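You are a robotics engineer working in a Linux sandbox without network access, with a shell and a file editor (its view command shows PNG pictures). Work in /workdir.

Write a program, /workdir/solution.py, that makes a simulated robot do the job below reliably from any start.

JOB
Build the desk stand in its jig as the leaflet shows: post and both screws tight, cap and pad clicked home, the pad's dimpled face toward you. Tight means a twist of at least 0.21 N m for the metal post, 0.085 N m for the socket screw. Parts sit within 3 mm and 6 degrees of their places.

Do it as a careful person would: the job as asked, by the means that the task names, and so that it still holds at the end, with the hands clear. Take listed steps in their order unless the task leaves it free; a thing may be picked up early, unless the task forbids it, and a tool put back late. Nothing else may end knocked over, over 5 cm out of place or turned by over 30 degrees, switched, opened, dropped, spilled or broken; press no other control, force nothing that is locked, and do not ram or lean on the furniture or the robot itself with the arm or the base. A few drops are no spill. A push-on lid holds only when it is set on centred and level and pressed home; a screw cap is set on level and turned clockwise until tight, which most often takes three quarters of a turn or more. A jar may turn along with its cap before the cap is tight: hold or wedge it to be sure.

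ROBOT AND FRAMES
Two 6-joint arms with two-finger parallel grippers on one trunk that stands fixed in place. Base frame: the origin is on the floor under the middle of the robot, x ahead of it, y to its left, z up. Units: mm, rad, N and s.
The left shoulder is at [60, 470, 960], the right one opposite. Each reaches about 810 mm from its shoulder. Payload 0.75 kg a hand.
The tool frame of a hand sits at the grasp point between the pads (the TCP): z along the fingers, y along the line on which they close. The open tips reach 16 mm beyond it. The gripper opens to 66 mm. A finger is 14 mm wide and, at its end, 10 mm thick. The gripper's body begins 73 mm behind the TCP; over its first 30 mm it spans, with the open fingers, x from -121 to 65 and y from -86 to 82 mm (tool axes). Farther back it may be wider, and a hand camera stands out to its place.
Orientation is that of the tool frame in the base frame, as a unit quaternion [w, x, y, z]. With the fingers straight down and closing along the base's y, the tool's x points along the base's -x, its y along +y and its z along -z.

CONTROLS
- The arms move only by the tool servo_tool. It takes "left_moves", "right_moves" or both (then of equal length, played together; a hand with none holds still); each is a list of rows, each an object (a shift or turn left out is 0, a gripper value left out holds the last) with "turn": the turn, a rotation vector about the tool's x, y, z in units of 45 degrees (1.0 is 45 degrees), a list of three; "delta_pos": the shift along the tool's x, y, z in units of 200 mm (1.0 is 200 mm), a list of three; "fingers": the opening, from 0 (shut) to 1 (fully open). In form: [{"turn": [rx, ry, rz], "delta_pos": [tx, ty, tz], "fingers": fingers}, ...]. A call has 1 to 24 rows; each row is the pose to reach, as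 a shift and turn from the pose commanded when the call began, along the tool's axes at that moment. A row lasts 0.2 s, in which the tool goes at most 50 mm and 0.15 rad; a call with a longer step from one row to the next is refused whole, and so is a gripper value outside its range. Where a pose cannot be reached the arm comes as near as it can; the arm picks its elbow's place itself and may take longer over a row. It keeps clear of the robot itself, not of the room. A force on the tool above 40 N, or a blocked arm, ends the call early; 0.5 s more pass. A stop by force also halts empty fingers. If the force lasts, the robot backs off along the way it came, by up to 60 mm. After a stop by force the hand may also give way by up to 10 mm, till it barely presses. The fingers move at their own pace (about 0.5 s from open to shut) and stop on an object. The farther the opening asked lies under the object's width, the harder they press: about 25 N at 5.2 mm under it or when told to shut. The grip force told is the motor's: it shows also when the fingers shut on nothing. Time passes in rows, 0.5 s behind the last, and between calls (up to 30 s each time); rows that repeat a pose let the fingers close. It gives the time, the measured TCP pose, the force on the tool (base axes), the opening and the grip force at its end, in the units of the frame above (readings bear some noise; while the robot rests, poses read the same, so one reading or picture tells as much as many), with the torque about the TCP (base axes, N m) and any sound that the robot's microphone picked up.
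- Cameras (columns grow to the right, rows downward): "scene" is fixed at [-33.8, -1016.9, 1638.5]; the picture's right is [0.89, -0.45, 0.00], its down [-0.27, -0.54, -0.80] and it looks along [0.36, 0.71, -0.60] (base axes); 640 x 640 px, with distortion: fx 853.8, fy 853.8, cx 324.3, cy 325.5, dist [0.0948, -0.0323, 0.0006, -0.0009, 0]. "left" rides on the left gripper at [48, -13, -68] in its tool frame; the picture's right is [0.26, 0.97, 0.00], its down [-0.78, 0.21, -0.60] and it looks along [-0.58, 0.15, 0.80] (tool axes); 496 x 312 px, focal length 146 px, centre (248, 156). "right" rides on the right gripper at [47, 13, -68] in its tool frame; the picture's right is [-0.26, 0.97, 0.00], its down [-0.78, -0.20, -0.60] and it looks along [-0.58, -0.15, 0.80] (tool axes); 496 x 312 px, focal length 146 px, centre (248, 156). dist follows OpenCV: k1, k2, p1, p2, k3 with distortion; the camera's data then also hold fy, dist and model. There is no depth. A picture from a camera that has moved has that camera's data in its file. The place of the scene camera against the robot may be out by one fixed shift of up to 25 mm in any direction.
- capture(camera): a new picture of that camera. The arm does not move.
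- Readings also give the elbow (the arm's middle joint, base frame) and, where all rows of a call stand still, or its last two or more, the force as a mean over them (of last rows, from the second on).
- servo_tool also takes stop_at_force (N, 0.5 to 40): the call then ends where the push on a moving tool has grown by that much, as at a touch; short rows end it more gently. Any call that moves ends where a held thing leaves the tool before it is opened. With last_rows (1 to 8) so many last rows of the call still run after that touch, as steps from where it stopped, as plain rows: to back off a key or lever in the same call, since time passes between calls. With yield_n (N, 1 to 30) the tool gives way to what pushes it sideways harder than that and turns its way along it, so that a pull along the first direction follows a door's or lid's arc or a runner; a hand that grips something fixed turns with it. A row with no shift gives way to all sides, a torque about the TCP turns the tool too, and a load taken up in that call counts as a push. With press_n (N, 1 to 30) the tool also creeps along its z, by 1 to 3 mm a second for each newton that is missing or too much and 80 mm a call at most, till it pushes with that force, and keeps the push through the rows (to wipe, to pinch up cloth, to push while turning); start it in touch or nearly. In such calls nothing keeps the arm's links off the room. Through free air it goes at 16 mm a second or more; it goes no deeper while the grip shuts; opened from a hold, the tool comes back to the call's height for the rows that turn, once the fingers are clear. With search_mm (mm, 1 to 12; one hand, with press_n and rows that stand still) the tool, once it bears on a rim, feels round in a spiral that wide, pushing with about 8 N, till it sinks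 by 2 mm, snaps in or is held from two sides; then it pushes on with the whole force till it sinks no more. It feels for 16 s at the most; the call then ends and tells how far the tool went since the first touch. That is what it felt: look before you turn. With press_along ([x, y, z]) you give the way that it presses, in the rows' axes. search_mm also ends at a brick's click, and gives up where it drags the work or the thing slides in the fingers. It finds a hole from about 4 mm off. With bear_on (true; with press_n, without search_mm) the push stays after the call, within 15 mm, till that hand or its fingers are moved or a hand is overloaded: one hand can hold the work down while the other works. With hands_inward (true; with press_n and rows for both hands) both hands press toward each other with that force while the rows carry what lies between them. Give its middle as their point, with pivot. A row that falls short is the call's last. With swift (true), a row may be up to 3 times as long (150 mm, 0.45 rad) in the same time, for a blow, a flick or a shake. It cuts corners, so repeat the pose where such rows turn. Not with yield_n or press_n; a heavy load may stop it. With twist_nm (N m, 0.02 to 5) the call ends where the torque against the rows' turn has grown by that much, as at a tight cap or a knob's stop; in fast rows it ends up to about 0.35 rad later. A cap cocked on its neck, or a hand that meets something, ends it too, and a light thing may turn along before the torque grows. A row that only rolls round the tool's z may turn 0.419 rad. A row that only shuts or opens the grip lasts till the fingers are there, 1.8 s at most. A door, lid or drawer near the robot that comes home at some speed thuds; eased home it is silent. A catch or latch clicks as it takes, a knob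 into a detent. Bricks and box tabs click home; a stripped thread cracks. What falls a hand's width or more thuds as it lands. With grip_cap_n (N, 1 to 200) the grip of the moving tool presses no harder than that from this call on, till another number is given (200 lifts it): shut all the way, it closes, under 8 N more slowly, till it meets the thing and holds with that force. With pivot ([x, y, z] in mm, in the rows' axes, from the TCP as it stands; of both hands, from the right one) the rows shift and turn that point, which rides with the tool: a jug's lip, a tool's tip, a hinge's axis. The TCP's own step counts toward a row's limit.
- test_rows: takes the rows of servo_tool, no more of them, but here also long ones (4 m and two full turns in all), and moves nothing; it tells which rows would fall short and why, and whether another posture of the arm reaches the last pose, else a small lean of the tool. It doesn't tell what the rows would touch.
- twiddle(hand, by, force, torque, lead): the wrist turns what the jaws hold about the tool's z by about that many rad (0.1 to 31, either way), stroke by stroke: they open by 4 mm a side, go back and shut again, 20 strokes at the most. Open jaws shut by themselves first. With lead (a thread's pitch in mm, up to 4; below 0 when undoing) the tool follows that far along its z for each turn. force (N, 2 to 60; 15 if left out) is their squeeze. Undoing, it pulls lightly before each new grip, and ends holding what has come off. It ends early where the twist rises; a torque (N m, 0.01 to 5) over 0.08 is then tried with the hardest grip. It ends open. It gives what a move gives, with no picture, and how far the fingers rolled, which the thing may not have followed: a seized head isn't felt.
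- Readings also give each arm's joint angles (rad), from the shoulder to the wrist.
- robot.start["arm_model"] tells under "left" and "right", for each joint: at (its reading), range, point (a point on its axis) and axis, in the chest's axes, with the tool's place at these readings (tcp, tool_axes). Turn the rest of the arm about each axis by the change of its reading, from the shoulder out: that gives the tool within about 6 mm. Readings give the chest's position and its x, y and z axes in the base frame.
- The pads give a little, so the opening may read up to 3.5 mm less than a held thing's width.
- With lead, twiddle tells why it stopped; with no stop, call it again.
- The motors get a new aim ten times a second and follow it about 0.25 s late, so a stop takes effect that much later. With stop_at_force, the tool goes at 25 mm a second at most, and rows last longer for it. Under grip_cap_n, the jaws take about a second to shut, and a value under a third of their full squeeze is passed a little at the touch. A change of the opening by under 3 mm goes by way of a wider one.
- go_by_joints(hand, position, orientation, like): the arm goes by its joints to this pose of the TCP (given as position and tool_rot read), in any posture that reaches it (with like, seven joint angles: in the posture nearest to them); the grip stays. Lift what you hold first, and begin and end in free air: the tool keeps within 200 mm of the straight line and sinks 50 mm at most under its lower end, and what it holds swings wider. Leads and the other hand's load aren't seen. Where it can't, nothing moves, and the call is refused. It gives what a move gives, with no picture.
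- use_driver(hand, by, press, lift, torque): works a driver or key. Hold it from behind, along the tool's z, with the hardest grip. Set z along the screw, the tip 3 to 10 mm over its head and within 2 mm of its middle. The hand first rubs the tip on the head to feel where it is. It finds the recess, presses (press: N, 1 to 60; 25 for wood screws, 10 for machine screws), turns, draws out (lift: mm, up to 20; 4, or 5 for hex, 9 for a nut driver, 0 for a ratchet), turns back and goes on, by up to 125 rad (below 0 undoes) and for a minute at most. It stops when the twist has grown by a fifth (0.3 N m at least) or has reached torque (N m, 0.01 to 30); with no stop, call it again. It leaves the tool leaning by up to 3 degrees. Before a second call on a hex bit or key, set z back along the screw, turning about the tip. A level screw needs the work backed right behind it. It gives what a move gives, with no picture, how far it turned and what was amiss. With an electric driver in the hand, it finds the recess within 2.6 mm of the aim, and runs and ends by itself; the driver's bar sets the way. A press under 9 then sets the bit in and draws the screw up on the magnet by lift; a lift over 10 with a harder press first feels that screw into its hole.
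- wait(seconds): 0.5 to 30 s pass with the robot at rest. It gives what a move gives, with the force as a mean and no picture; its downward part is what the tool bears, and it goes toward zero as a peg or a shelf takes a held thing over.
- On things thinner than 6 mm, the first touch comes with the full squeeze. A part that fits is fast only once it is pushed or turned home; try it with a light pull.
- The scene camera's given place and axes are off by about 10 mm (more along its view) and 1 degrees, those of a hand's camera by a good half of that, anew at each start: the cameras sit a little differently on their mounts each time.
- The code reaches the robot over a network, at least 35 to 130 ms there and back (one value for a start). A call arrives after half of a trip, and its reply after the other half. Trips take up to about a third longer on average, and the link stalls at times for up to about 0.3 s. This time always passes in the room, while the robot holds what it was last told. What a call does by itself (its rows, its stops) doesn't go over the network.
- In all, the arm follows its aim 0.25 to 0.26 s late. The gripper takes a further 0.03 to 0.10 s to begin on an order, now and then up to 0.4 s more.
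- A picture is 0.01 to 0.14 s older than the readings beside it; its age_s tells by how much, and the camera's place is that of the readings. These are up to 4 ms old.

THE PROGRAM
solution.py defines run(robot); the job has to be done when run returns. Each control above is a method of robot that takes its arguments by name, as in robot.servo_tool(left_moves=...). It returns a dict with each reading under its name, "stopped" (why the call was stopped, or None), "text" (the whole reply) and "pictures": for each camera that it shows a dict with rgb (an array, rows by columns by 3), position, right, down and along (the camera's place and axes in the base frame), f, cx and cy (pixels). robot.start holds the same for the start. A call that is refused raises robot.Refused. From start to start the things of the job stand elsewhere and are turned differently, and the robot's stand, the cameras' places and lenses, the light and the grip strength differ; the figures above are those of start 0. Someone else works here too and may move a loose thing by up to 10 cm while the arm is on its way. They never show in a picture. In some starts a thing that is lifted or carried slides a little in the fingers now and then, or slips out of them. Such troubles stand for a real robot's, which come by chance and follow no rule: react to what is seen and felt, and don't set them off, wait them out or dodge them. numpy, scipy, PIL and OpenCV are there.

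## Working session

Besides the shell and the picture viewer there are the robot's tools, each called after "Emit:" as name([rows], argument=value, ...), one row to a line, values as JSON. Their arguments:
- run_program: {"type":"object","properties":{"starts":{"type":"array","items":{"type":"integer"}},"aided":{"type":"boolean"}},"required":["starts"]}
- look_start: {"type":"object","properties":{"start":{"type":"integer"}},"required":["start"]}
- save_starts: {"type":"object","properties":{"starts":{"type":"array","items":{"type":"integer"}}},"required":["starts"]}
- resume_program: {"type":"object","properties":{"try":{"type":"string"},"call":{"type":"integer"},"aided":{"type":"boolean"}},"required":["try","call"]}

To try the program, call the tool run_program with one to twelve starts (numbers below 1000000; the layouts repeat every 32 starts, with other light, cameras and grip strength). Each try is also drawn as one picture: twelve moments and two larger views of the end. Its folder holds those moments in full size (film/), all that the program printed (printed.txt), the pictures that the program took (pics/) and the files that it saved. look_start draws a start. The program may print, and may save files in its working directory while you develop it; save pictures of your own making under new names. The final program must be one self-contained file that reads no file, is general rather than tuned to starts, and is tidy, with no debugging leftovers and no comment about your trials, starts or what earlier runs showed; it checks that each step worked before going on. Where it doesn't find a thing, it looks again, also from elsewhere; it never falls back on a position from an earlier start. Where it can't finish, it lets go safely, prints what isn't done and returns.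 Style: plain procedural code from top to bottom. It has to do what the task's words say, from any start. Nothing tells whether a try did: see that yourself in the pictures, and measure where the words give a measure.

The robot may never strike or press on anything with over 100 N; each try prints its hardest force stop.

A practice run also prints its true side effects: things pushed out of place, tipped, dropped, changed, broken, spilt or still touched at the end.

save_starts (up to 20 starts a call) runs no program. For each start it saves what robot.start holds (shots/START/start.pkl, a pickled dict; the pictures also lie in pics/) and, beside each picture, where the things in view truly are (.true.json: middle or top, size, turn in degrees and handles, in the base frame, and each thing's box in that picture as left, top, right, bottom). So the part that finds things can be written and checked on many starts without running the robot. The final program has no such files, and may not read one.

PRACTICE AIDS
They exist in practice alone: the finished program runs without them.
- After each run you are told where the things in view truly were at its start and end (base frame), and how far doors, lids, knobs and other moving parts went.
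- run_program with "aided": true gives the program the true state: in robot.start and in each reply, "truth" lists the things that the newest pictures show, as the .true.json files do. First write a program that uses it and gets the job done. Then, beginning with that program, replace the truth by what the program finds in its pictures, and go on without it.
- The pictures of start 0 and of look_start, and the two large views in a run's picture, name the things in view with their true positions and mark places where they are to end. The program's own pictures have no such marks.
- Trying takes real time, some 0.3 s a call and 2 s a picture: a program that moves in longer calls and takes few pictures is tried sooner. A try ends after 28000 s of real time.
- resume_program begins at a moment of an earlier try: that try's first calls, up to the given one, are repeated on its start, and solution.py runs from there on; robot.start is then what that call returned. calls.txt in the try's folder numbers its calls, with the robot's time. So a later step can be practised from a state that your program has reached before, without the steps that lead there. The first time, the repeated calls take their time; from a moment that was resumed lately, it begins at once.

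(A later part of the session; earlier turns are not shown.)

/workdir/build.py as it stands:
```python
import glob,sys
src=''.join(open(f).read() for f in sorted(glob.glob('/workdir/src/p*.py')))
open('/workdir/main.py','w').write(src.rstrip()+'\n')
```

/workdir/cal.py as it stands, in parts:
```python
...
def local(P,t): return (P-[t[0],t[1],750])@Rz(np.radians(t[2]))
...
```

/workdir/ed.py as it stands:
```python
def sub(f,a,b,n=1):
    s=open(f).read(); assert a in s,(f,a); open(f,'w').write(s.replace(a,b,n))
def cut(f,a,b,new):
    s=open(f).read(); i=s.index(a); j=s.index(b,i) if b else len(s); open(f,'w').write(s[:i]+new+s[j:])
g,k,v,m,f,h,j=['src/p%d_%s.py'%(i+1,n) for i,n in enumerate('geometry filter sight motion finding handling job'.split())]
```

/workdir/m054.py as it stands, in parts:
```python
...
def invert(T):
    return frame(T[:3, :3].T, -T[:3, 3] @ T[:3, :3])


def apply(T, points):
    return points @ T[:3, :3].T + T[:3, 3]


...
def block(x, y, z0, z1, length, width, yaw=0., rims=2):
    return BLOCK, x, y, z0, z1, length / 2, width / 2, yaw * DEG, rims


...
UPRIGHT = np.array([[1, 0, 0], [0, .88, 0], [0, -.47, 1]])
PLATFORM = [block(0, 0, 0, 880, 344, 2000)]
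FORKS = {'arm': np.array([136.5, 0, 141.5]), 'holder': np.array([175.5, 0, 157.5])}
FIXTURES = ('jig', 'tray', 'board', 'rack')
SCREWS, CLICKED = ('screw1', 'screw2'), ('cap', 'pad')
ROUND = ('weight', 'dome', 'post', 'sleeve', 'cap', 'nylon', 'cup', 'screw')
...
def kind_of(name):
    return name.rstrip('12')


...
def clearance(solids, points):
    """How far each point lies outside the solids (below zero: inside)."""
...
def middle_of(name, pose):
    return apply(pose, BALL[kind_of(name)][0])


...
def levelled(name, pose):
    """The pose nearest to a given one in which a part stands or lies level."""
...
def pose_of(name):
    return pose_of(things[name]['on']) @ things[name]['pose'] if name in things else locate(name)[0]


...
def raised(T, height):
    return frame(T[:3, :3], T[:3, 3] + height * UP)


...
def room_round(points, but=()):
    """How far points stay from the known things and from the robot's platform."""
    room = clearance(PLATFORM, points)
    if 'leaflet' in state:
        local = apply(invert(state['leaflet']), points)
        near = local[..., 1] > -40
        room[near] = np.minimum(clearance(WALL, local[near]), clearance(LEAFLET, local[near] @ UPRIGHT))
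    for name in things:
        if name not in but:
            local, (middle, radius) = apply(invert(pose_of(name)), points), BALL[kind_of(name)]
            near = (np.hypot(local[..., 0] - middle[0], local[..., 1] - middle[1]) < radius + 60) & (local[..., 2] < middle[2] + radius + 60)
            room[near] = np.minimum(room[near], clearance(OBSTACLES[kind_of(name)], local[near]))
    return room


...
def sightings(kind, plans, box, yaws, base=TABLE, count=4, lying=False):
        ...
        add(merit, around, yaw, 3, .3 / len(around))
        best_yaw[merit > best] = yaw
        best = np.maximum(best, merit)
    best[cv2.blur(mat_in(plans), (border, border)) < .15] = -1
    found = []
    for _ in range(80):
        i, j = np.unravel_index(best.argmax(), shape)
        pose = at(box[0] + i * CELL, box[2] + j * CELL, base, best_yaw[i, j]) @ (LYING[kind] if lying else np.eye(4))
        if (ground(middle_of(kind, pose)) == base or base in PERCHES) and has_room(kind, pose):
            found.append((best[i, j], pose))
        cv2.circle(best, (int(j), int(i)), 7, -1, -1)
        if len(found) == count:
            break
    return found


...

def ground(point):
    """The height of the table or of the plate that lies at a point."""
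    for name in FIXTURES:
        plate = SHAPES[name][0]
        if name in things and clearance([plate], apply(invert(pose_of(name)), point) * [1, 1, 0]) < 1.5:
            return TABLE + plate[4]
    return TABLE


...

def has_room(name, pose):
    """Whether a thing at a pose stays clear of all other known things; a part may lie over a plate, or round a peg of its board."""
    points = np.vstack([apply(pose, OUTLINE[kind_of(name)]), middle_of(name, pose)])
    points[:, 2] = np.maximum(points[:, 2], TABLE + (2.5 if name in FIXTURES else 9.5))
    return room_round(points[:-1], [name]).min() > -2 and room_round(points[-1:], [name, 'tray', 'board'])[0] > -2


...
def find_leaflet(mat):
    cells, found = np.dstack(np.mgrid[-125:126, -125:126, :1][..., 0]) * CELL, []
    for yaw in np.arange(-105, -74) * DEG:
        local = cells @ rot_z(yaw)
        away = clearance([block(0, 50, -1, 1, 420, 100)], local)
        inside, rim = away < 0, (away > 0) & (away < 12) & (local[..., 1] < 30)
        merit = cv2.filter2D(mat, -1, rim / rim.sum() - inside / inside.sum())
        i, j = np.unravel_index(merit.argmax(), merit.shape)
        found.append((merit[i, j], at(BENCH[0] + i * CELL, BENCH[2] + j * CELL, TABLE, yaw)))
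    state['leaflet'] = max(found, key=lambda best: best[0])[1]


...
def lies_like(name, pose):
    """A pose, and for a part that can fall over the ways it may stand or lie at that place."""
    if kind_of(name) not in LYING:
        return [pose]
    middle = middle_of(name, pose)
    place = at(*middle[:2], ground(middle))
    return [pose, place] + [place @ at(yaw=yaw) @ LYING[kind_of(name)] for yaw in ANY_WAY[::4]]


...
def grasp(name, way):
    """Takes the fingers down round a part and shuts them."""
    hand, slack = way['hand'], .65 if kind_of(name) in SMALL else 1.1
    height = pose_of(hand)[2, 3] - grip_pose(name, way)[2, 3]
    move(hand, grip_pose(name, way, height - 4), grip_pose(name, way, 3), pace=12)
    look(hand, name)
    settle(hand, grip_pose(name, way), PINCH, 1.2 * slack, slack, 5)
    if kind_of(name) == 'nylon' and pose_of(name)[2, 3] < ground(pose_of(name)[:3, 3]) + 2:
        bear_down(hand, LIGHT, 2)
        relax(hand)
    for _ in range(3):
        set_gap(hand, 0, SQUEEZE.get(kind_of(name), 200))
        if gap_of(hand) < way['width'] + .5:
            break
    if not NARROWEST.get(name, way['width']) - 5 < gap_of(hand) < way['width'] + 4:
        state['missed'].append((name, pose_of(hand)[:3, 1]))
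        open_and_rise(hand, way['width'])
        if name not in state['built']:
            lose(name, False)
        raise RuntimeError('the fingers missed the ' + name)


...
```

```bash
cd /workdir; cat src/p2_filter.py; cat t54.py; cat t51.py; cat tracer.py
```

```text
# ---------------------------------------------------------------- what is known, and how well

NAMES = ('jig', 'tray', 'board', 'rack', 'foot', 'weight1', 'weight2', 'dome', 'post', 'sleeve', 'collar', 'cap',
         'nylon1', 'nylon2', 'arm', 'cup1', 'cup2', 'screw1', 'screw2', 'holder', 'pad')
# The errors of an arm: joint offsets, play in the joints, sag (joint, link that loads it), the camera's seat.
SAG = ((1, 0), (1, 1), (1, 2), (2, 1), (2, 2), (3, 2), (4, 2), (3, 3), (4, 3), (5, 3))
PLAY, DRIFT = .17 * DEG, .1 * DEG
ARM_SPREAD = np.r_[np.array([1.2, 1.2, 1.2, 2, 2, 2]) * DEG, [PLAY] * 6,
                   np.array([.6, .7, .4, .6, .5, 1.2, 1.2, .4, .4, .4]) * DEG, spread(5, 6.5, .5, .5)]
ARM_SIZE = len(ARM_SPREAD)
SLOT = {hand: i * ARM_SIZE + np.arange(ARM_SIZE) for i, hand in enumerate(HANDS)}
SLOT.update({name: 2 * ARM_SIZE + 6 * i + np.arange(6) for i, name in enumerate(NAMES)})
SIZE = 2 * ARM_SIZE + 6 * len(NAMES)

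READING = spread(.07, .07, .05, .05)

state = {}
things = {}


def begin(robot):
    things.clear()
    state.clear()
    state.update(robot=robot, random=np.random.default_rng(0), built=[], done=[], command=dict.fromkeys(HANDS), mount={},
                 sounds='', lost={}, dropped=None, missed=[], drags=0, trim={hand: np.zeros(3) for hand in HANDS},
                 errors={hand: np.zeros(ARM_SIZE) for hand in HANDS}, joints={hand: np.zeros(6) for hand in HANDS},
                 cov=np.diag(np.r_[ARM_SPREAD, ARM_SPREAD, np.zeros(6 * len(NAMES))] ** 2))
    take_reply(robot.start)
    for hand in HANDS:
        tool = camera_reading(robot.start['pictures'][hand]) @ invert(MOUNT[hand])
        state['mount'][hand] = frame(p=-apply(invert(tool), np.array(robot.start[hand + '_position']))) @ MOUNT[hand]


def camera_reading(picture):
    axes = np.array([picture['right'], picture['down'], picture['along']]).T
    return frame(Rotation.from_matrix(axes).as_matrix(), picture['position'])


def joints_at(hand, T, rough, deviation):
    """Joint angles that agree best with a pose reading and with rough angles."""
    q = rough
    for _ in range(2):
        F, axes, points, _ = chain(hand, q)
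        J = np.c_[np.cross(axes, T[:3, 3] - points), axes].T / READING[:, None]
        miss = np.r_[T[:3, 3] - F[:3, 3], Rotation.from_matrix(T[:3, :3] @ F[:3, :3].T).as_rotvec()] / READING
        q = q + np.linalg.solve(J.T @ J + np.eye(6) / deviation ** 2, J.T @ miss + (rough - q) / deviation ** 2)
    return q


def take_reply(reply):
    state['reply'] = reply
    for hand in HANDS:
        T = frame(Rotation.from_quat(np.roll(reply[hand + '_tool_rot'], -1)).as_matrix(), reply[hand + '_position'])
        set_joints(hand, joints_at(hand, T, np.delete(reply[hand + '_joint angles'], 2), .04 * DEG))
    return reply


def gap_of(hand):
    return state['reply'][hand + '_finger_gap']


def set_joints(hand, q):
    """Notes new joint readings. The play of each joint that moved is unknown again, and its offset drifts."""
    moved = abs(q - state['joints'][hand])
    kept = np.exp(-.25 * (moved / PLAY) ** 2)
    offsets, slots, cov = SLOT[hand][:6], SLOT[hand][6:12], state['cov']
    cov[offsets, offsets] += DRIFT ** 2 * np.minimum(moved + moved.mean(), 1)
    cov[slots] *= kept[:, None]
    cov[:, slots] *= kept
    cov[slots, slots] += PLAY ** 2 * (1 - kept ** 2)
    state['errors'][hand][6:12] *= kept
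    state['joints'][hand] = q


def error_basis(hand, q):
    _, axes, _, links = chain(hand, q)
    moments = axes @ np.cross(UP, links).T
    basis = np.c_[np.eye(6), np.eye(6), np.zeros((6, len(SAG)))]
    for k, (joint, link) in enumerate(SAG):
        basis[joint, 12 + k] = moments[joint, link]
    return basis


def locate(name):
    """The true pose of a hand, a thing or the room (None), and how it hangs on the filter's state."""
    J = np.zeros((6, SIZE))
    if name is None:
        return np.eye(4), J
    if name in HANDS:
        q = state['joints'][name]
        basis = error_basis(name, q)
        T, axes, points, _ = chain(name, q + basis @ state['errors'][name][:-6])
        J[:, SLOT[name][:-6]] = np.c_[np.cross(points, axes), axes].T @ basis
        return T, J
    T, J = locate(things[name]['on'])
    T = T @ things[name]['pose']
    J[:, SLOT[name]] = adjoint(T)
    return T, J


def pose_of(name):
    return pose_of(things[name]['on']) @ things[name]['pose'] if name in things else locate(name)[0]


def camera_seat(hand):
    d = state['errors'][hand][-6:]
    return frame(from_twist(d)[:3, :3] @ MOUNT[hand][:3, :3], MOUNT[hand][:3, 3] + d[:3])


def locate_camera(hand):
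    T, J = locate(hand)
    seat = camera_seat(hand)
    J[:, SLOT[hand][-6:]] = adjoint(T @ frame(p=seat[:3, 3]))
    return T @ seat, J


def correct(J, information, twist):
    """Kalman step for a measured twist that hangs on the state by J."""
    PJ = state['cov'] @ J.T
    gain = PJ @ np.linalg.solve(np.eye(6) + information @ J @ PJ, information)
    change, cov = gain @ twist, state['cov'] - gain @ PJ.T
    state['cov'] = (cov + cov.T) / 2
    for hand in HANDS:
        state['errors'][hand] += change[SLOT[hand]]
    for name, thing in things.items():
        thing['pose'] = thing['pose'] @ from_twist(change[SLOT[name]])


def loosen(name, deviations, axes=np.eye(4)):
    """Adds doubt to a thing's pose, given in axes that are placed in the thing's own frame."""
    A = adjoint(axes)
    state['cov'][np.ix_(SLOT[name], SLOT[name])] += A @ np.diag(deviations ** 2) @ A.T


def shift_doubt(name, pose, side, turn, height=.1):
    """The covariance of a loose thing that may have shifted and turned on the ground."""
    A = adjoint(frame(pose[:3, :3].T, BALL[kind_of(name)][0]))
    return A @ np.diag(spread(side, height, height, turn * (is_lying(pose) or kind_of(name) not in ROUND)) ** 2) @ A.T


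def loosen_on_ground(name, side, turn, height=.1):
    state['cov'][np.ix_(SLOT[name], SLOT[name])] += shift_doubt(name, pose_of(name), side, turn, height)


def put(name, on, pose, deviations):
    """Starts a thing afresh at a pose on another one."""
    things[name] = {'on': on, 'pose': pose}
    state['cov'][SLOT[name]] = 0
    state['cov'][:, SLOT[name]] = 0
    loosen(name, deviations)


def put_loose(name, pose, height=.1):
    put(name, None, pose, np.zeros(6))
    loosen_on_ground(name, 3, 6, height)


def hand_over(name, on):
    """From now on the thing rides on another one, or on a hand, or on the room."""
    (T, J), (base, base_J) = locate(name), locate(on)
    A = np.eye(SIZE)
    A[SLOT[name]] = adjoint(invert(T)) @ (J - base_J)
    state['cov'] = A @ state['cov'] @ A.T
    things[name] = {'on': on, 'pose': invert(base) @ T}


def pin(name, spot, base, place, deviations):
    """Tells the filter that a spot of a thing lies at a place of its base, within the deviations."""
    (T, J), (B, base_J) = locate(name), locate(base)
    T, B = T @ spot, B @ place
    correct(adjoint(invert(B)) @ (J - base_J), np.diag(deviations ** -2.), -to_twist(invert(B) @ T))


from t28 import *
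import glob
def find2(mat,deep=24):
    cells, found = np.dstack(np.mgrid[-125:126, -125:126, :1][..., 0]) * CELL, []
    for yaw in np.arange(-105, -74) * DEG:
        local = cells @ rot_z(yaw)
        away = clearance([block(0, deep/2, -1, 1, 420, deep)], local)
        inside, rim = away < 0, (away > 0) & (away < 12) & (local[..., 1] < deep)
        merit = cv2.filter2D(mat, -1, rim / rim.sum() - inside / inside.sum())
        i, j = np.unravel_index(merit.argmax(), merit.shape)
        found.append((merit[i, j], at(BENCH[0] + i * CELL, BENCH[2] + j * CELL, TABLE, yaw)))
    return max(found, key=lambda best: best[0])[1]
ims=[]; seen=set()
for p in sorted(glob.glob('runs/054_*/ck_survey.pkl')+glob.glob('runs/04[45]_*/ck_survey.pkl'),reverse=True):
    S=int(p.split('start')[1].split('/')[0])
    if S%32 in seen: continue
    seen.add(S%32)
    s,t=pickle.load(open(p,'rb'))[:2]; mat=s['mat']; L=find2(mat); J=t['jig']['pose'][:2,3]
    im=cv2.cvtColor((mat*255).astype(np.uint8),cv2.COLOR_GRAY2BGR)
    for P,c in ((s['leaflet'],(0,0,255)),(L,(0,200,0))):
        q=(apply(P,np.array([(-210,60,0),(-210,0,0),(210,0,0),(210,60,0.)]))[:,:2]-BENCH[::2])/CELL
        cv2.polylines(im,[q[:,::-1].round().astype(np.int32)],False,c,1)
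    im=np.ascontiguousarray(im[130:,60:440][::-1,::-1]); cv2.putText(im,str(S),(5,20),0,.6,(255,0,0),2); ims.append(im)
    print(S,(s['leaflet'][:2,3]-J).round(),(L[:2,3]-J).round(),round(yaw_of(L)/DEG),end=' | ')
ims+=[0*ims[0]]*(-len(ims)%4)
cv2.imwrite('v/a.png',np.vstack([np.hstack(ims[i:i+4]) for i in range(0,len(ims),4)]))
from rep import *
RUN=sys.argv[1]; R=hooks.Replay('/workdir/runs/'+RUN); M.begin(R)
for hand in HANDS: M.seat_camera(M.view_from(hand,R.start['pictures'][hand]))
views=[view for hand in HANDS for view in M.tour(hand, STATIONS[hand], [975])]
M.find_jig(views); M.find_fixtures(plan_views(views, BENCH, 2.5)); M.refine(views, FIXTURES, .35)
pickle.dump((views,{k:v for k,v in state.items() if k!='robot'},dict(things)),open(f'/tmp/views_{RUN}.pkl','wb'))
"""dev only: tracing and checkpoints"""
import os,pickle,cv2,numpy as np,main as M,hooks,dbg,sys,time
from main import *
np.set_printoptions(suppress=True,precision=2,linewidth=220)
VERB={'out':False}
LOG={}
CAP={'end':1e9,'all':2900,'part':520,'troubles':8}
class Enough(BaseException): pass
def n(): return state['robot'].n
def log(*a,end='\n'):
    if 'f' not in LOG: LOG['f']=open('trace.txt','w')
    print(*a,end=end,file=LOG['f'],flush=True)
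    if VERB['out']: print(*a,end=end)
def note(*a): log(f"[{n()}]",*a)
def say(*a): print(f"[{n()}]",*a,flush=True); note('##',*a) if not VERB['out'] else None
def f1(v): return '('+' '.join('%.1f'%x for x in v)+')'
last={}
T0=time.time()
def where(hand):
    x=held_by(hand)
    return f1(above_seat(x)) if x in SEATS and SEATS[x][0] in state['built']+['jig'] and np.linalg.norm(above_seat(x)[:2])<20 else ''
def true(name):
    c=[(P,t) for k,P,t in dbg.true_poses(state['robot'].truth or []) if k==kind_of(name)]
    if not c or name not in things: return ''
    E=pose_of(name); P,t=min(c,key=lambda c:np.linalg.norm(c[0][:3,3]-E[:3,3]))
    return 'est%s err%s tilt %d%s'%(E[:3,3].round().astype(int),f1(E[:3,3]-P[:3,3]),t,'' if kind_of(name) in ROUND else ' yaw %.0f/%.0f'%(yaw_of(E)/DEG,yaw_of(P)/DEG))
def wrap_fn(name):
    def deco(f):
        g=getattr(M,name); setattr(M,name,lambda *a,**k: f(g,*a,**k))
    return deco
@wrap_fn('snapshot')
def _(g,hand):
    last['view']=g(hand); return last['view']
@wrap_fn('track')
def _(g,view,name,least=.25):
    r=g(view,name,least)
    if r and least<1: last.setdefault('sup',{})[name]=r['support']
    if r and least>1: last.setdefault('try',[]).append(r['support'])
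    return r
@wrap_fn('track_all')
def _(g,view,name):
    last['sup']={}; s=g(view,name); hand=view['hand']
    t=' '.join(f"{a}:{b:.2f}" for a,b in last['sup'].items() if a==name or b<.25); last['s']=s
    x=held_by(hand)
    if x: T=things[x]['pose']; t+=f" in{f1(T[:3,3])} lean{f1(pose_of(x)[:2,2]/DEG)} {where(hand)}"
    tr=last.pop('try',[])
    if len(tr)==2 and tr[1]>=tr[0]+.05: note('SLID %.2f>%.2f'%tuple(tr),t,true(name))
    else: note('  look',hand[0],t)
    return s
@wrap_fn('order')
def _(g,control,**k):
    if state['reply']['time']>CAP['end']: raise Enough('time')
    try: r=g(control,**k)
    except BaseException as e:
        note('order',control,repr(e)[:150],state['reply'].get('heard')); raise
    if r['stopped'] or r.get('heard'):
        h=k.get('hand') or ('left' if 'left_moves' in k else 'right')
        note(control,(r['stopped'] or '')[:70],r.get('heard') or '','F',r[h+'_force'],'gap',r[h+'_finger_gap'],where(h))
    return r
@wrap_fn('settle')
def _(g,hand,goal,spot,*a,**k):
    n0=n(); r=g(hand,goal,spot,*a,**k)
    if not VERB['out']: note('  settle',(n()-n0)//3,f1(-miss_of(hand,goal,spot)),'trim',f1(state['trim'][hand]),'stretch %.0f'%stretch(hand,goal))
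    return r
@wrap_fn('sink')
def _(g,hand,d):
    r=g(hand,d); log('s%.0f:%.1f'%(d,r),end=' '); return r
@wrap_fn('wiggle')
def _(g,hand,a,b):
    w=where(hand); r=g(hand,a,b); note(w,'wiggle %.1f: %.1f'%(a,r),where(hand)); return r
@wrap_fn('line_up')
def _(g,name,hand,shift):
    w=where(hand); g(name,hand,shift); note(w,'lined',where(hand),'play',f1(state['play']/DEG*10))
@wrap_fn('glide')
def _(g,hand,*a):
    g(hand,*a); note('glide',where(hand))
@wrap_fn('wind_up')
def _(g,hand,torque,*a):
    last['tw']=[]; z=pose_of(hand)[:3,3]; r=g(hand,torque,*a); note('wind_up %.3f'%torque,r,' '.join('%.0f'%(100*x) for x in last.pop('tw')),'d'+f1(pose_of(hand)[:3,3]-z),'gap',gap_of(hand),tru('socke','arm c')); return r
@wrap_fn('stroke')
def _(g,name,hand):
    p=things[name]; log('ahead %.1f lat %.1f turned %.1f'%(p['ahead'],apply(invert(pose_of('jig')),pose_of(name)[:3,3])[1],p['turned']),end=' '); return g(name,hand)
@wrap_fn('twist_on')
def _(g,*a):
    r=g(*a); last.get('tw',[]).append(r); return r
def tru(*keys): return [(t['name'][:3],[int(c) for c in t['centre']],t['tilt'],int(t['yaw'])) for t in state['robot'].truth or [] if t['name'][:5] in keys and t['centre'][2]>800]
@wrap_fn('roll_to')
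def _(g,hand,aim,roll,pace):
    q=roll_of(hand); z=pose_of(hand)[:3,3]; F=state['reply'][hand+'_gripper_force']; r=g(hand,aim,roll,pace)
    if roll>q: note('stroke %.2f gap %.1f F %.0f d%s z %.1f M %.2f'%(roll_of(hand)-q,gap_of(hand),F,f1(pose_of(hand)[:3,3]-z),z[2]-16.5,twist_on(hand)),tru('socke','arm c') or tru('metal'))
    return r
@wrap_fn('plan_carry')
def _(g,name,*a):
    way=g(name,*a); state['width']=way['width']; spot=way['spot']
    note('PLAN',name,way['hand'],'cost %.1f'%way['cost'],'tilt',round(np.arccos(-way['grip'][2,2])/DEG),'w',way['width'],'LYING'*is_lying(pose_of(name)),'' if spot is None else 'relay %s%s'%(spot[:2,3].round(),' lying'*is_lying(spot))); return way
@wrap_fn('backing')
def _(g,name,pose,views,*a):
    r=g(name,pose,views,*a)
    if 'bk' in last: last['bk'].append(r)
    return r
@wrap_fn('seen_close')
def _(g,name,guesses,*a):
    last['bk']=[]; r=g(name,guesses,*a); note('seen_close',name,r,guesses[0][:3,3].round(),' '.join('%.0f'%(100*x) for x in last.pop('bk')),'LYING'*(r and is_lying(pose_of(name))),true(name)); shot('close_'+name); return r
@wrap_fn('shows_seated')
def _(g,name,*a):
    r=g(name,*a); note('shows_seated',name,r,'%.2f lie%s'%(last['sup'].get(name,0),f1(to_twist(invert(seat_of(name))@pose_of(name))/[1,1,1,DEG,DEG,DEG])),true(name)); shot('seated_'+name); return r
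@wrap_fn('pin')
def _(g,name,spot,base,*a):
    w=where(things[name]['on']) if things[name]['on'] in HANDS else ''
    g(name,spot,base,*a)
    if base[:3]=='cup' and w: note('touch',w,where(things[name]['on']))
@wrap_fn('feed')
def _(g,hand):
    g(hand); note('feed',where(hand))
@wrap_fn('grasp')
def _(g,name,way):
    state['width']=way['width']; g(name,way); note('grasp',name,way['hand'],'gap',gap_of(way['hand']),'F',state['reply'][way['hand']+'_gripper_force'])
@wrap_fn('approach')
def _(g,name,way,*a):
    r=g(name,way,*a); note('approach',name,r,'%.2f'%last['s'],true(name)); return r
for fn in ('pick','bring','set_down','let_go','tighten','enter','lower','press_home','find_again','centre','tamp','insert'):
    def f(g,name,*a,fn=fn):
        r=g(name,*a); h=[x for x in HANDS if held_by(x)]
        note(fn,name,'' if r is None else r,(where(h[0])+' gap %.1f'%gap_of(h[0])) if h else '',true(name))
        if fn in('bring','set_down','pick'): shot(fn+'_'+name)
        if fn=='bring': state['way']=a[0]; save(name+'_hover')
        return r
    wrap_fn(fn)(f)
@wrap_fn('drag_rack')
def _(g,k):
    g(k); say('DRAGGED',k,true('pad'),true('rack')); shot('drag')
@wrap_fn('persist')
def _(g,step,*a):
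    CAP['end']=min(CAP['all'],state['reply']['time']+CAP['part']*(1.5 if a and a[0] in THREADS else 1))
    if step is M.secure and M.clicks_due()<=0: return
    r=g(step,*a); save(a[0] if a else step.__name__+(state['built'][-1] if step is M.secure else '')); return r
def save(tag):
    pickle.dump(({k:v for k,v in state.items() if k!='robot'},dict(things),n()),open(f'ck_{tag}.pkl','wb')); note('CK',tag,'%.0f %.0f'%(state['reply']['time'],time.time()-T0))
def restore(robot,path):
    s,t,k=pickle.load(open(path,'rb')); state.clear(); state.update(lost={},done=[],dropped=None,drags=0,missed=[]); state.update(s); things.clear(); things.update(t)
    state['robot']=hooks.Recorder(robot,k) if not isinstance(robot,hooks.Replay) else robot
def shot(tag,crop=(130,0,370,190)):
    if 'view' in last and not os.environ.get('NOSHOT'): cv2.imwrite(f'o_{n():04d}_{tag}.jpg',dbg.overlay(last['view'],crop=crop,S=3)[...,::-1])
_print=print
def _p(*a,**k):
    note('!!',*a); _print(f'[{n()}]',*a,**k); CAP['troubles']-=1
    if CAP['troubles']<=0: raise Enough('troubles')
def guard(f,*a):
    try: f(*a)
    except Enough as e: note('!! ENOUGH',e); _print('enough',e,n(),len(state['done']))
M.print=_p
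```

```bash
cd /workdir; cat > e48.py <<'EOF'
from ed import *
sub(g,"PLATFORM = [block(0, 0, 0, 880, 344, 2000)]\n","""PLATFORM = [block(0, 0, 0, 880, 344, 2000)]
# The other workplaces on both sides of the mat, in the jig's axes.
NEIGHBOURS = [block(-730, 300, -5, 130, 600, 290), block(-710, 0, -5, 12, 600, 300), block(800, 80, -5, 35, 600, 400)]
""")
sub(m,"""    for name in things:
        if name not in but:
            local, (middle""","""    if 'jig' in things and 'neighbours' not in but:
        room = np.minimum(room, clearance(NEIGHBOURS, apply(invert(pose_of('jig')), points)))
    for name in things:
        if name not in but:
            local, (middle""")
sub(f,"room_round(points[:-1], [name]).min() > -2","room_round(points[:-1], [name, 'neighbours']).min() > -2")
sub(f,"""        away = clearance([block(0, 50, -1, 1, 420, 100)], local)
        inside, rim = away < 0, (away > 0) & (away < 12) & (local[..., 1] < 30)""","""        away = clearance([block(0, 17, -1, 1, 420, 24)], local)
        inside, rim = away < 0, (away > 0) & (away < 12) & (local[..., 1] < 29)""")
cut(f,"def ground(point):","def has_room",'''def grounds(point):
    """The heights on which a part may rest at a point: the table's or a plate's, and both near the plate's edge."""
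    for name in [name for name in FIXTURES if name in things]:
        plate = SHAPES[name][0]
        outside = clearance([plate], apply(invert(pose_of(name)), point) * [1, 1, 0] + 3 * UP)
        if outside < 6:
            return [TABLE + plate[4], TABLE][:1 + int(outside > -1)]
    return [TABLE]


def grounded(name, pose):
    """The pose in which a part rests on the ground at its place."""
    pose = levelled(name, pose)
    return raised(pose, min(np.array(grounds(middle_of(name, pose))) - apply(pose, OUTLINE[kind_of(name)])[:, 2].min(), key=abs))


''')
sub(f,"(ground(middle_of(kind, pose)) == base or base in PERCHES)","base in (*grounds(middle_of(kind, pose)), *PERCHES)")
sub(f,"""    place = at(*middle[:2], ground(middle))
    return [pose, place] + [place @ at(yaw=yaw) @ LYING[kind_of(name)] for yaw in ANY_WAY[::4]]""","""    places = [at(*middle[:2], height) for height in grounds(middle)]
    return [pose, *places] + [places[-1] @ at(yaw=yaw) @ LYING[kind_of(name)] for yaw in ANY_WAY[::4]]""")
sub(h,"pose_of(name)[2, 3] < ground(pose_of(name)[:3, 3]) + 2","pose_of(name)[2, 3] < grounds(pose_of(name)[:3, 3])[0] + 2")
EOF
python e48.py; grep -n "ground(" src/*.py; ls runs/054_start19 | head -50; grep -n "seen_close" runs/054_start19/trace.txt runs/054_start17/trace.txt | cut -c1-260
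```

```text
src/p2_filter.py:141:def loosen_on_ground(name, side, turn, height=.1):
src/p2_filter.py:155:    loosen_on_ground(name, 3, 6, height)
src/p6_handling.py:217:            loosen_on_ground(name, side, turn)
src/p6_handling.py:341:    loosen_on_ground('rack', 3, 3)
calls.txt
film
film.png
log.pkl
o_0056_close_screw1.jpg
o_0064_close_screw2.jpg
o_0069_close_screw2.jpg
o_0074_close_screw2.jpg
o_0079_close_screw2.jpg
o_0083_close_screw2.jpg
o_0088_close_screw2.jpg
o_0093_close_screw2.jpg
o_0150_close_screw1.jpg
o_0158_close_screw2.jpg
o_0163_close_screw2.jpg
o_0168_close_screw2.jpg
pics
printed.txt
solution.py
trace.txt
runs/054_start19/trace.txt:26:[56] seen_close screw1 True [334. -82. 758.] 60 61 16 34 21 23 19 21 31 32 24 27 25 21 61  est[334 -83 758] err(2.1 6.8 -0.0) tilt 0
runs/054_start19/trace.txt:29:[64] seen_close screw2 False [308. -32. 758.] 5 4 11 -4 7 25 -3 11 26 14 17 26 10 7 25  
runs/054_start19/trace.txt:32:[69] seen_close screw2 False [ 576. -140.  756.] 29 29 9 1 7 6 8 3 13 6 11 16 -5 5 29  
runs/054_start19/trace.txt:35:[74] seen_close screw2 False [498. 356. 750.] 15 15 8 12 24 25 25 8 13 6 30 16 16 8 29  
runs/054_start19/trace.txt:38:[79] seen_close screw2 False [490.  96. 756.] 7 7 12 29 1 6 23 8 22 6 -10 24 5 4 28  
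runs/054_start19/trace.txt:41:[83] seen_close screw2 False [472. 400. 750.] 10 10 22 18 16 18 9 14 17 -0 9 1 -2 10 6  
runs/054_start19/trace.txt:44:[88] seen_close screw2 False [ 458. -518.  756.] 9 8 16 5 9 10 5 12 20 -18 17 22 16 1 17  
runs/054_start19/trace.txt:47:[93] seen_close screw2 False [422. -28. 758.] -0 -4 12 1 -4 15 21 2 -5 9 11 21 6 9 13  
runs/054_start19/trace.txt:75:[150] seen_close screw1 True [334. -82. 758.] 56 56 24 34 17 21 5 21 34 33 17 27 29 8 56  est[334 -84 758] err(1.9 6.5 0.0) tilt 0
runs/054_start19/trace.txt:78:[158] seen_close screw2 False [308. -30. 758.] 12 12 15 -1 9 25 3 10 24 21 5 24 5 5 23  
runs/054_start19/trace.txt:81:[163] seen_close screw2 False [422. -28. 758.] 2 3 14 -10 -1 20 16 -3 1 -10 5 19 -3 8 20  
runs/054_start19/trace.txt:84:[168] seen_close screw2 False [ 576. -138.  756.] 28 28 13 1 8 7 7 5 6 8 11 19 4 3 27  
runs/054_start17/trace.txt:26:[57] seen_close screw1 True [298.  64. 750.] 69 69 24 23 29 31 34 33 27 28 23 32 38 27 69  est[297  63 750] err(-2.2 4.1 -0.0) tilt 0
runs/054_start17/trace.txt:29:[62] seen_close screw2 False [304. -32. 758.] 12 11 7 -1 17 32 28 0 31 15 6 16 18 10 32  
runs/054_start17/trace.txt:32:[66] seen_close screw2 False [420. -24. 750.] 8 10 32 4 17 30 19 3 26 20 25 14 3 22 19  
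runs/054_start17/trace.txt:35:[71] seen_close screw2 False [544.  80. 756.] -2 -2 13 7 -5 21 21 5 10 -0 9 14 -1 -6 4  
runs/054_start17/trace.txt:38:[76] seen_close screw2 False [308. -86. 758.] 31 31 35 25 30 35 33 13 16 24 0 20 18 24 34  
runs/054_start17/trace.txt:41:[81] seen_close screw2 False [ 444. -520.  756.] 11 11 21 22 17 18 3 22 22 -17 21 26 10 6 21  
runs/054_start17/trace.txt:44:[86] seen_close screw2 False [490. 356. 750.] 16 15 16 16 16 24 10 10 12 3 16 20 8 7 33  
runs/054_start17/trace.txt:47:[92] seen_close screw2 False [ 422. -286.  758.] 5 5 26 15 -8 16 10 5 8 19 22 26 9 5 25  
runs/054_start17/trace.txt:50:[97] seen_close screw2 False [466. 402. 750.] 9 9 14 7 -2 9 0 15 11 -0 11 13 -2 6 8  
runs/054_start17/trace.txt:53:[102] seen_close screw2 False [ 454. -358.  756.] 8 8 21 8 26 27 24 -1 25 8 3 23 9 21 27  
runs/054_start17/trace.txt:149:[263] seen_close dome False [381. 217. 750.] 5 2  
runs/054_start17/trace.txt:157:[279] seen_close dome True [323. 215. 750.] 49 56  est[323 217 750] err(-4.0 4.8 0.0) tilt 0
runs/054_start17/trace.txt:490:[957] seen_close screw1 True [297.  62. 750.] 72 72 29 24 27 28 31 32 29 30 26 34 34 30 72  est[297  62 750] err(-2.2 3.1 -0.0) tilt 0
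runs/054_start17/trace.txt:650:[1377] seen_close screw2 False [304. -32. 758.] 3 -2 15 7 19 24 1 8 24 16 -4 18 16 6 23  
runs/054_start17/trace.txt:658:[1395] seen_close screw2 False [342. -49. 760.] 6 -7 -11 -1 0 7 1 -5 1 -9 -6 -3 5 9 -13  
runs/054_start17/trace.txt:661:[1401] seen_close screw2 False [367. -47. 760.] 8 -2 -1 6 3 7 33 -2 -9 10 5 12 4 -5 -0  
runs/054_start17/trace.txt:664:[1407] seen_close screw2 False [404. -47. 760.] -1 -1 34 9 -16 -1 4 -12 -17 4 -0 -12 -17 15 32  
runs/054_start17/trace.txt:690:[1460] seen_close screw2 False [ 426. -293.  760.] 18 13 27 12 -6 21 14 13 22 5 28 26 11 16 10  
runs/054_start17/trace.txt:693:[1465] seen_close screw2 False [ 442. -529.  758.] 15 14 22 -1 15 16 1 23 23 -19 17 26 -2 -5 20  
runs/054_start17/trace.txt:696:[1470] seen_close screw2 False [532. -46. 756.] 38 37 22 9 16 6 27 31 25 26 27 34 27 19 31  
runs/054_start17/trace.txt:699:[1476] seen_close screw2 False [512.   5. 758.] 22 -2 20 -4 -1 23 3 -3 16 1 -0 14 13 -0 23  
runs/054_start17/trace.txt:702:[1480] seen_close screw2 False [488.  69. 758.] 16 16 10 13 3 16 2 24 24 -1 10 25 18 13 24  
runs/054_start17/trace.txt:705:[1485] seen_close screw2 False [ 567. -221.  758.] 20 7 14 10 -11 19 -0 -0 18 2 19 20 2 2 30  
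runs/054_start17/trace.txt:708:[1489] seen_close screw2 False [ 514. -225.  758.] 18 5 26 20 8 19 8 23 24 -3 23 25 5 -5 -14  
runs/054_start17/trace.txt:711:[1493] seen_close screw2 False [ 302. -256.  750.] 34 33 12 -7 1 6 9 6 14 4 11 -8 14 17 13  
runs/054_start17/trace.txt:715:[1498] seen_close screw2 False [304. -32. 758.] 6 5 1 0 7 24 8 3 26 0 4 18 9 -11 26  
runs/054_start17/trace.txt:723:[1516] seen_close screw2 False [342. -51. 760.] 4 -3 4 8 -1 6 -1 -7 3 1 -4 3 9 6 4  
runs/054_start17/trace.txt:726:[1521] seen_close screw2 False [ 321. -108.  760.] 2 1 16 8 8 11 19 8 5 5 9 18 3 6 11  
runs/054_start17/trace.txt:729:[1526] seen_close screw2 False [356. -47. 760.] -1 1 -0 -8 -3 -0 -1 -10 0 3 2 7 -18 4 -2  
runs/054_start17/trace.txt:755:[1578] seen_close screw2 False [ 426. -293.  760.] 18 16 27 27 8 17 15 4 16 2 9 27 18 10 22  
runs/054_start17/trace.txt:758:[1585] seen_close screw2 False [513.   5. 758.] 23 -3 18 -5 8 23 6 -3 13 7 3 13 -1 9 22  
runs/054_start17/trace.txt:761:[1591] seen_close screw2 False [ 514. -225.  758.] 19 17 22 14 11 19 1 22 25 1 17 25 11 1 30  
runs/054_start17/trace.txt:764:[1596] seen_close screw2 False [542. -50. 758.] 24 35 16 4 15 5 20 24 23 24 31 34 25 20 12  
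runs/054_start17/trace.txt:767:[1601] seen_close screw2 False [ 444. -524.  756.] 16 16 21 21 16 16 1 21 22 -19 17 21 12 10 0  
runs/054_start17/trace.txt:770:[1606] seen_close screw2 False [488.  69. 758.] 2 2 17 14 -15 2 -7 21 24 4 -11 25 25 13 25  
runs/054_start17/trace.txt:773:[1610] seen_close screw2 False [553.  77. 758.] 6 -8 16 19 0 1 14 5 7 -3 17 12 -1 -5 7  
runs/054_start17/trace.txt:776:[1616] seen_close screw2 False [ 306. -281.  760.] 21 -4 22 15 7 20 -6 15 29 5 16 21 0 15 26  
runs/054_start17/trace.txt:780:[1624] seen_close screw2 False [304. -32. 758.] 14 14 17 5 21 24 8 9 25 15 -1 19 9 -8 26  
runs/054_start17/trace.txt:788:[1641] seen_close screw2 False [304. -42. 758.] 9 9 1 0 8 23 20 7 -7 -3 -12 -4 -4 14 20  
```

```bash
cd /workdir; python build.py; ls runs/054_start19/pics | sed -n 40,75p | tr '\n' ' '; python - <<'EOF'
import cv2,numpy as np
a=[cv2.imread(f'/workdir/runs/{p}.jpg') for p in ('054_start19/o_0069_close_screw2','054_start19/o_0168_close_screw2','054_start17/o_0076_close_screw2','054_start19/o_0056_close_screw1')]
cv2.imwrite('/workdir/v/a.png',np.vstack([np.hstack(a[:2]),np.hstack(a[2:])]))
EOF
sed -n 60,72p runs/054_start19/calls.txt | cut -c1-100
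```

```text
050_right.png 053_right.json 053_right.png 055_right.json 055_right.png 058_right.json 058_right.png 060_right.json 060_right.png 063_right.json 063_right.png 065_right.json 065_right.png 068_right.json 068_right.png 070_right.json 070_right.png 074_left.json 074_left.png 081_right.json 081_right.png 085_right.json 085_right.png 087_right.json 087_right.png 091_left.json 091_left.png 093_left.json 093_left.png 097_left.json 097_left.png 099_left.json 099_left.png 102_left.json 102_left.png 104_left.json 60 144.7 s servo_tool
61 145.4 s servo_tool
62 150.8 s servo_tool
63 153.4 s servo_tool
64 153.5 s capture
65 160.1 s servo_tool
66 163.6 s servo_tool
67 163.7 s capture
68 169.0 s servo_tool
69 169.1 s capture
70 175.1 s servo_tool
71 179.3 s servo_tool
72 179.4 s capture
```

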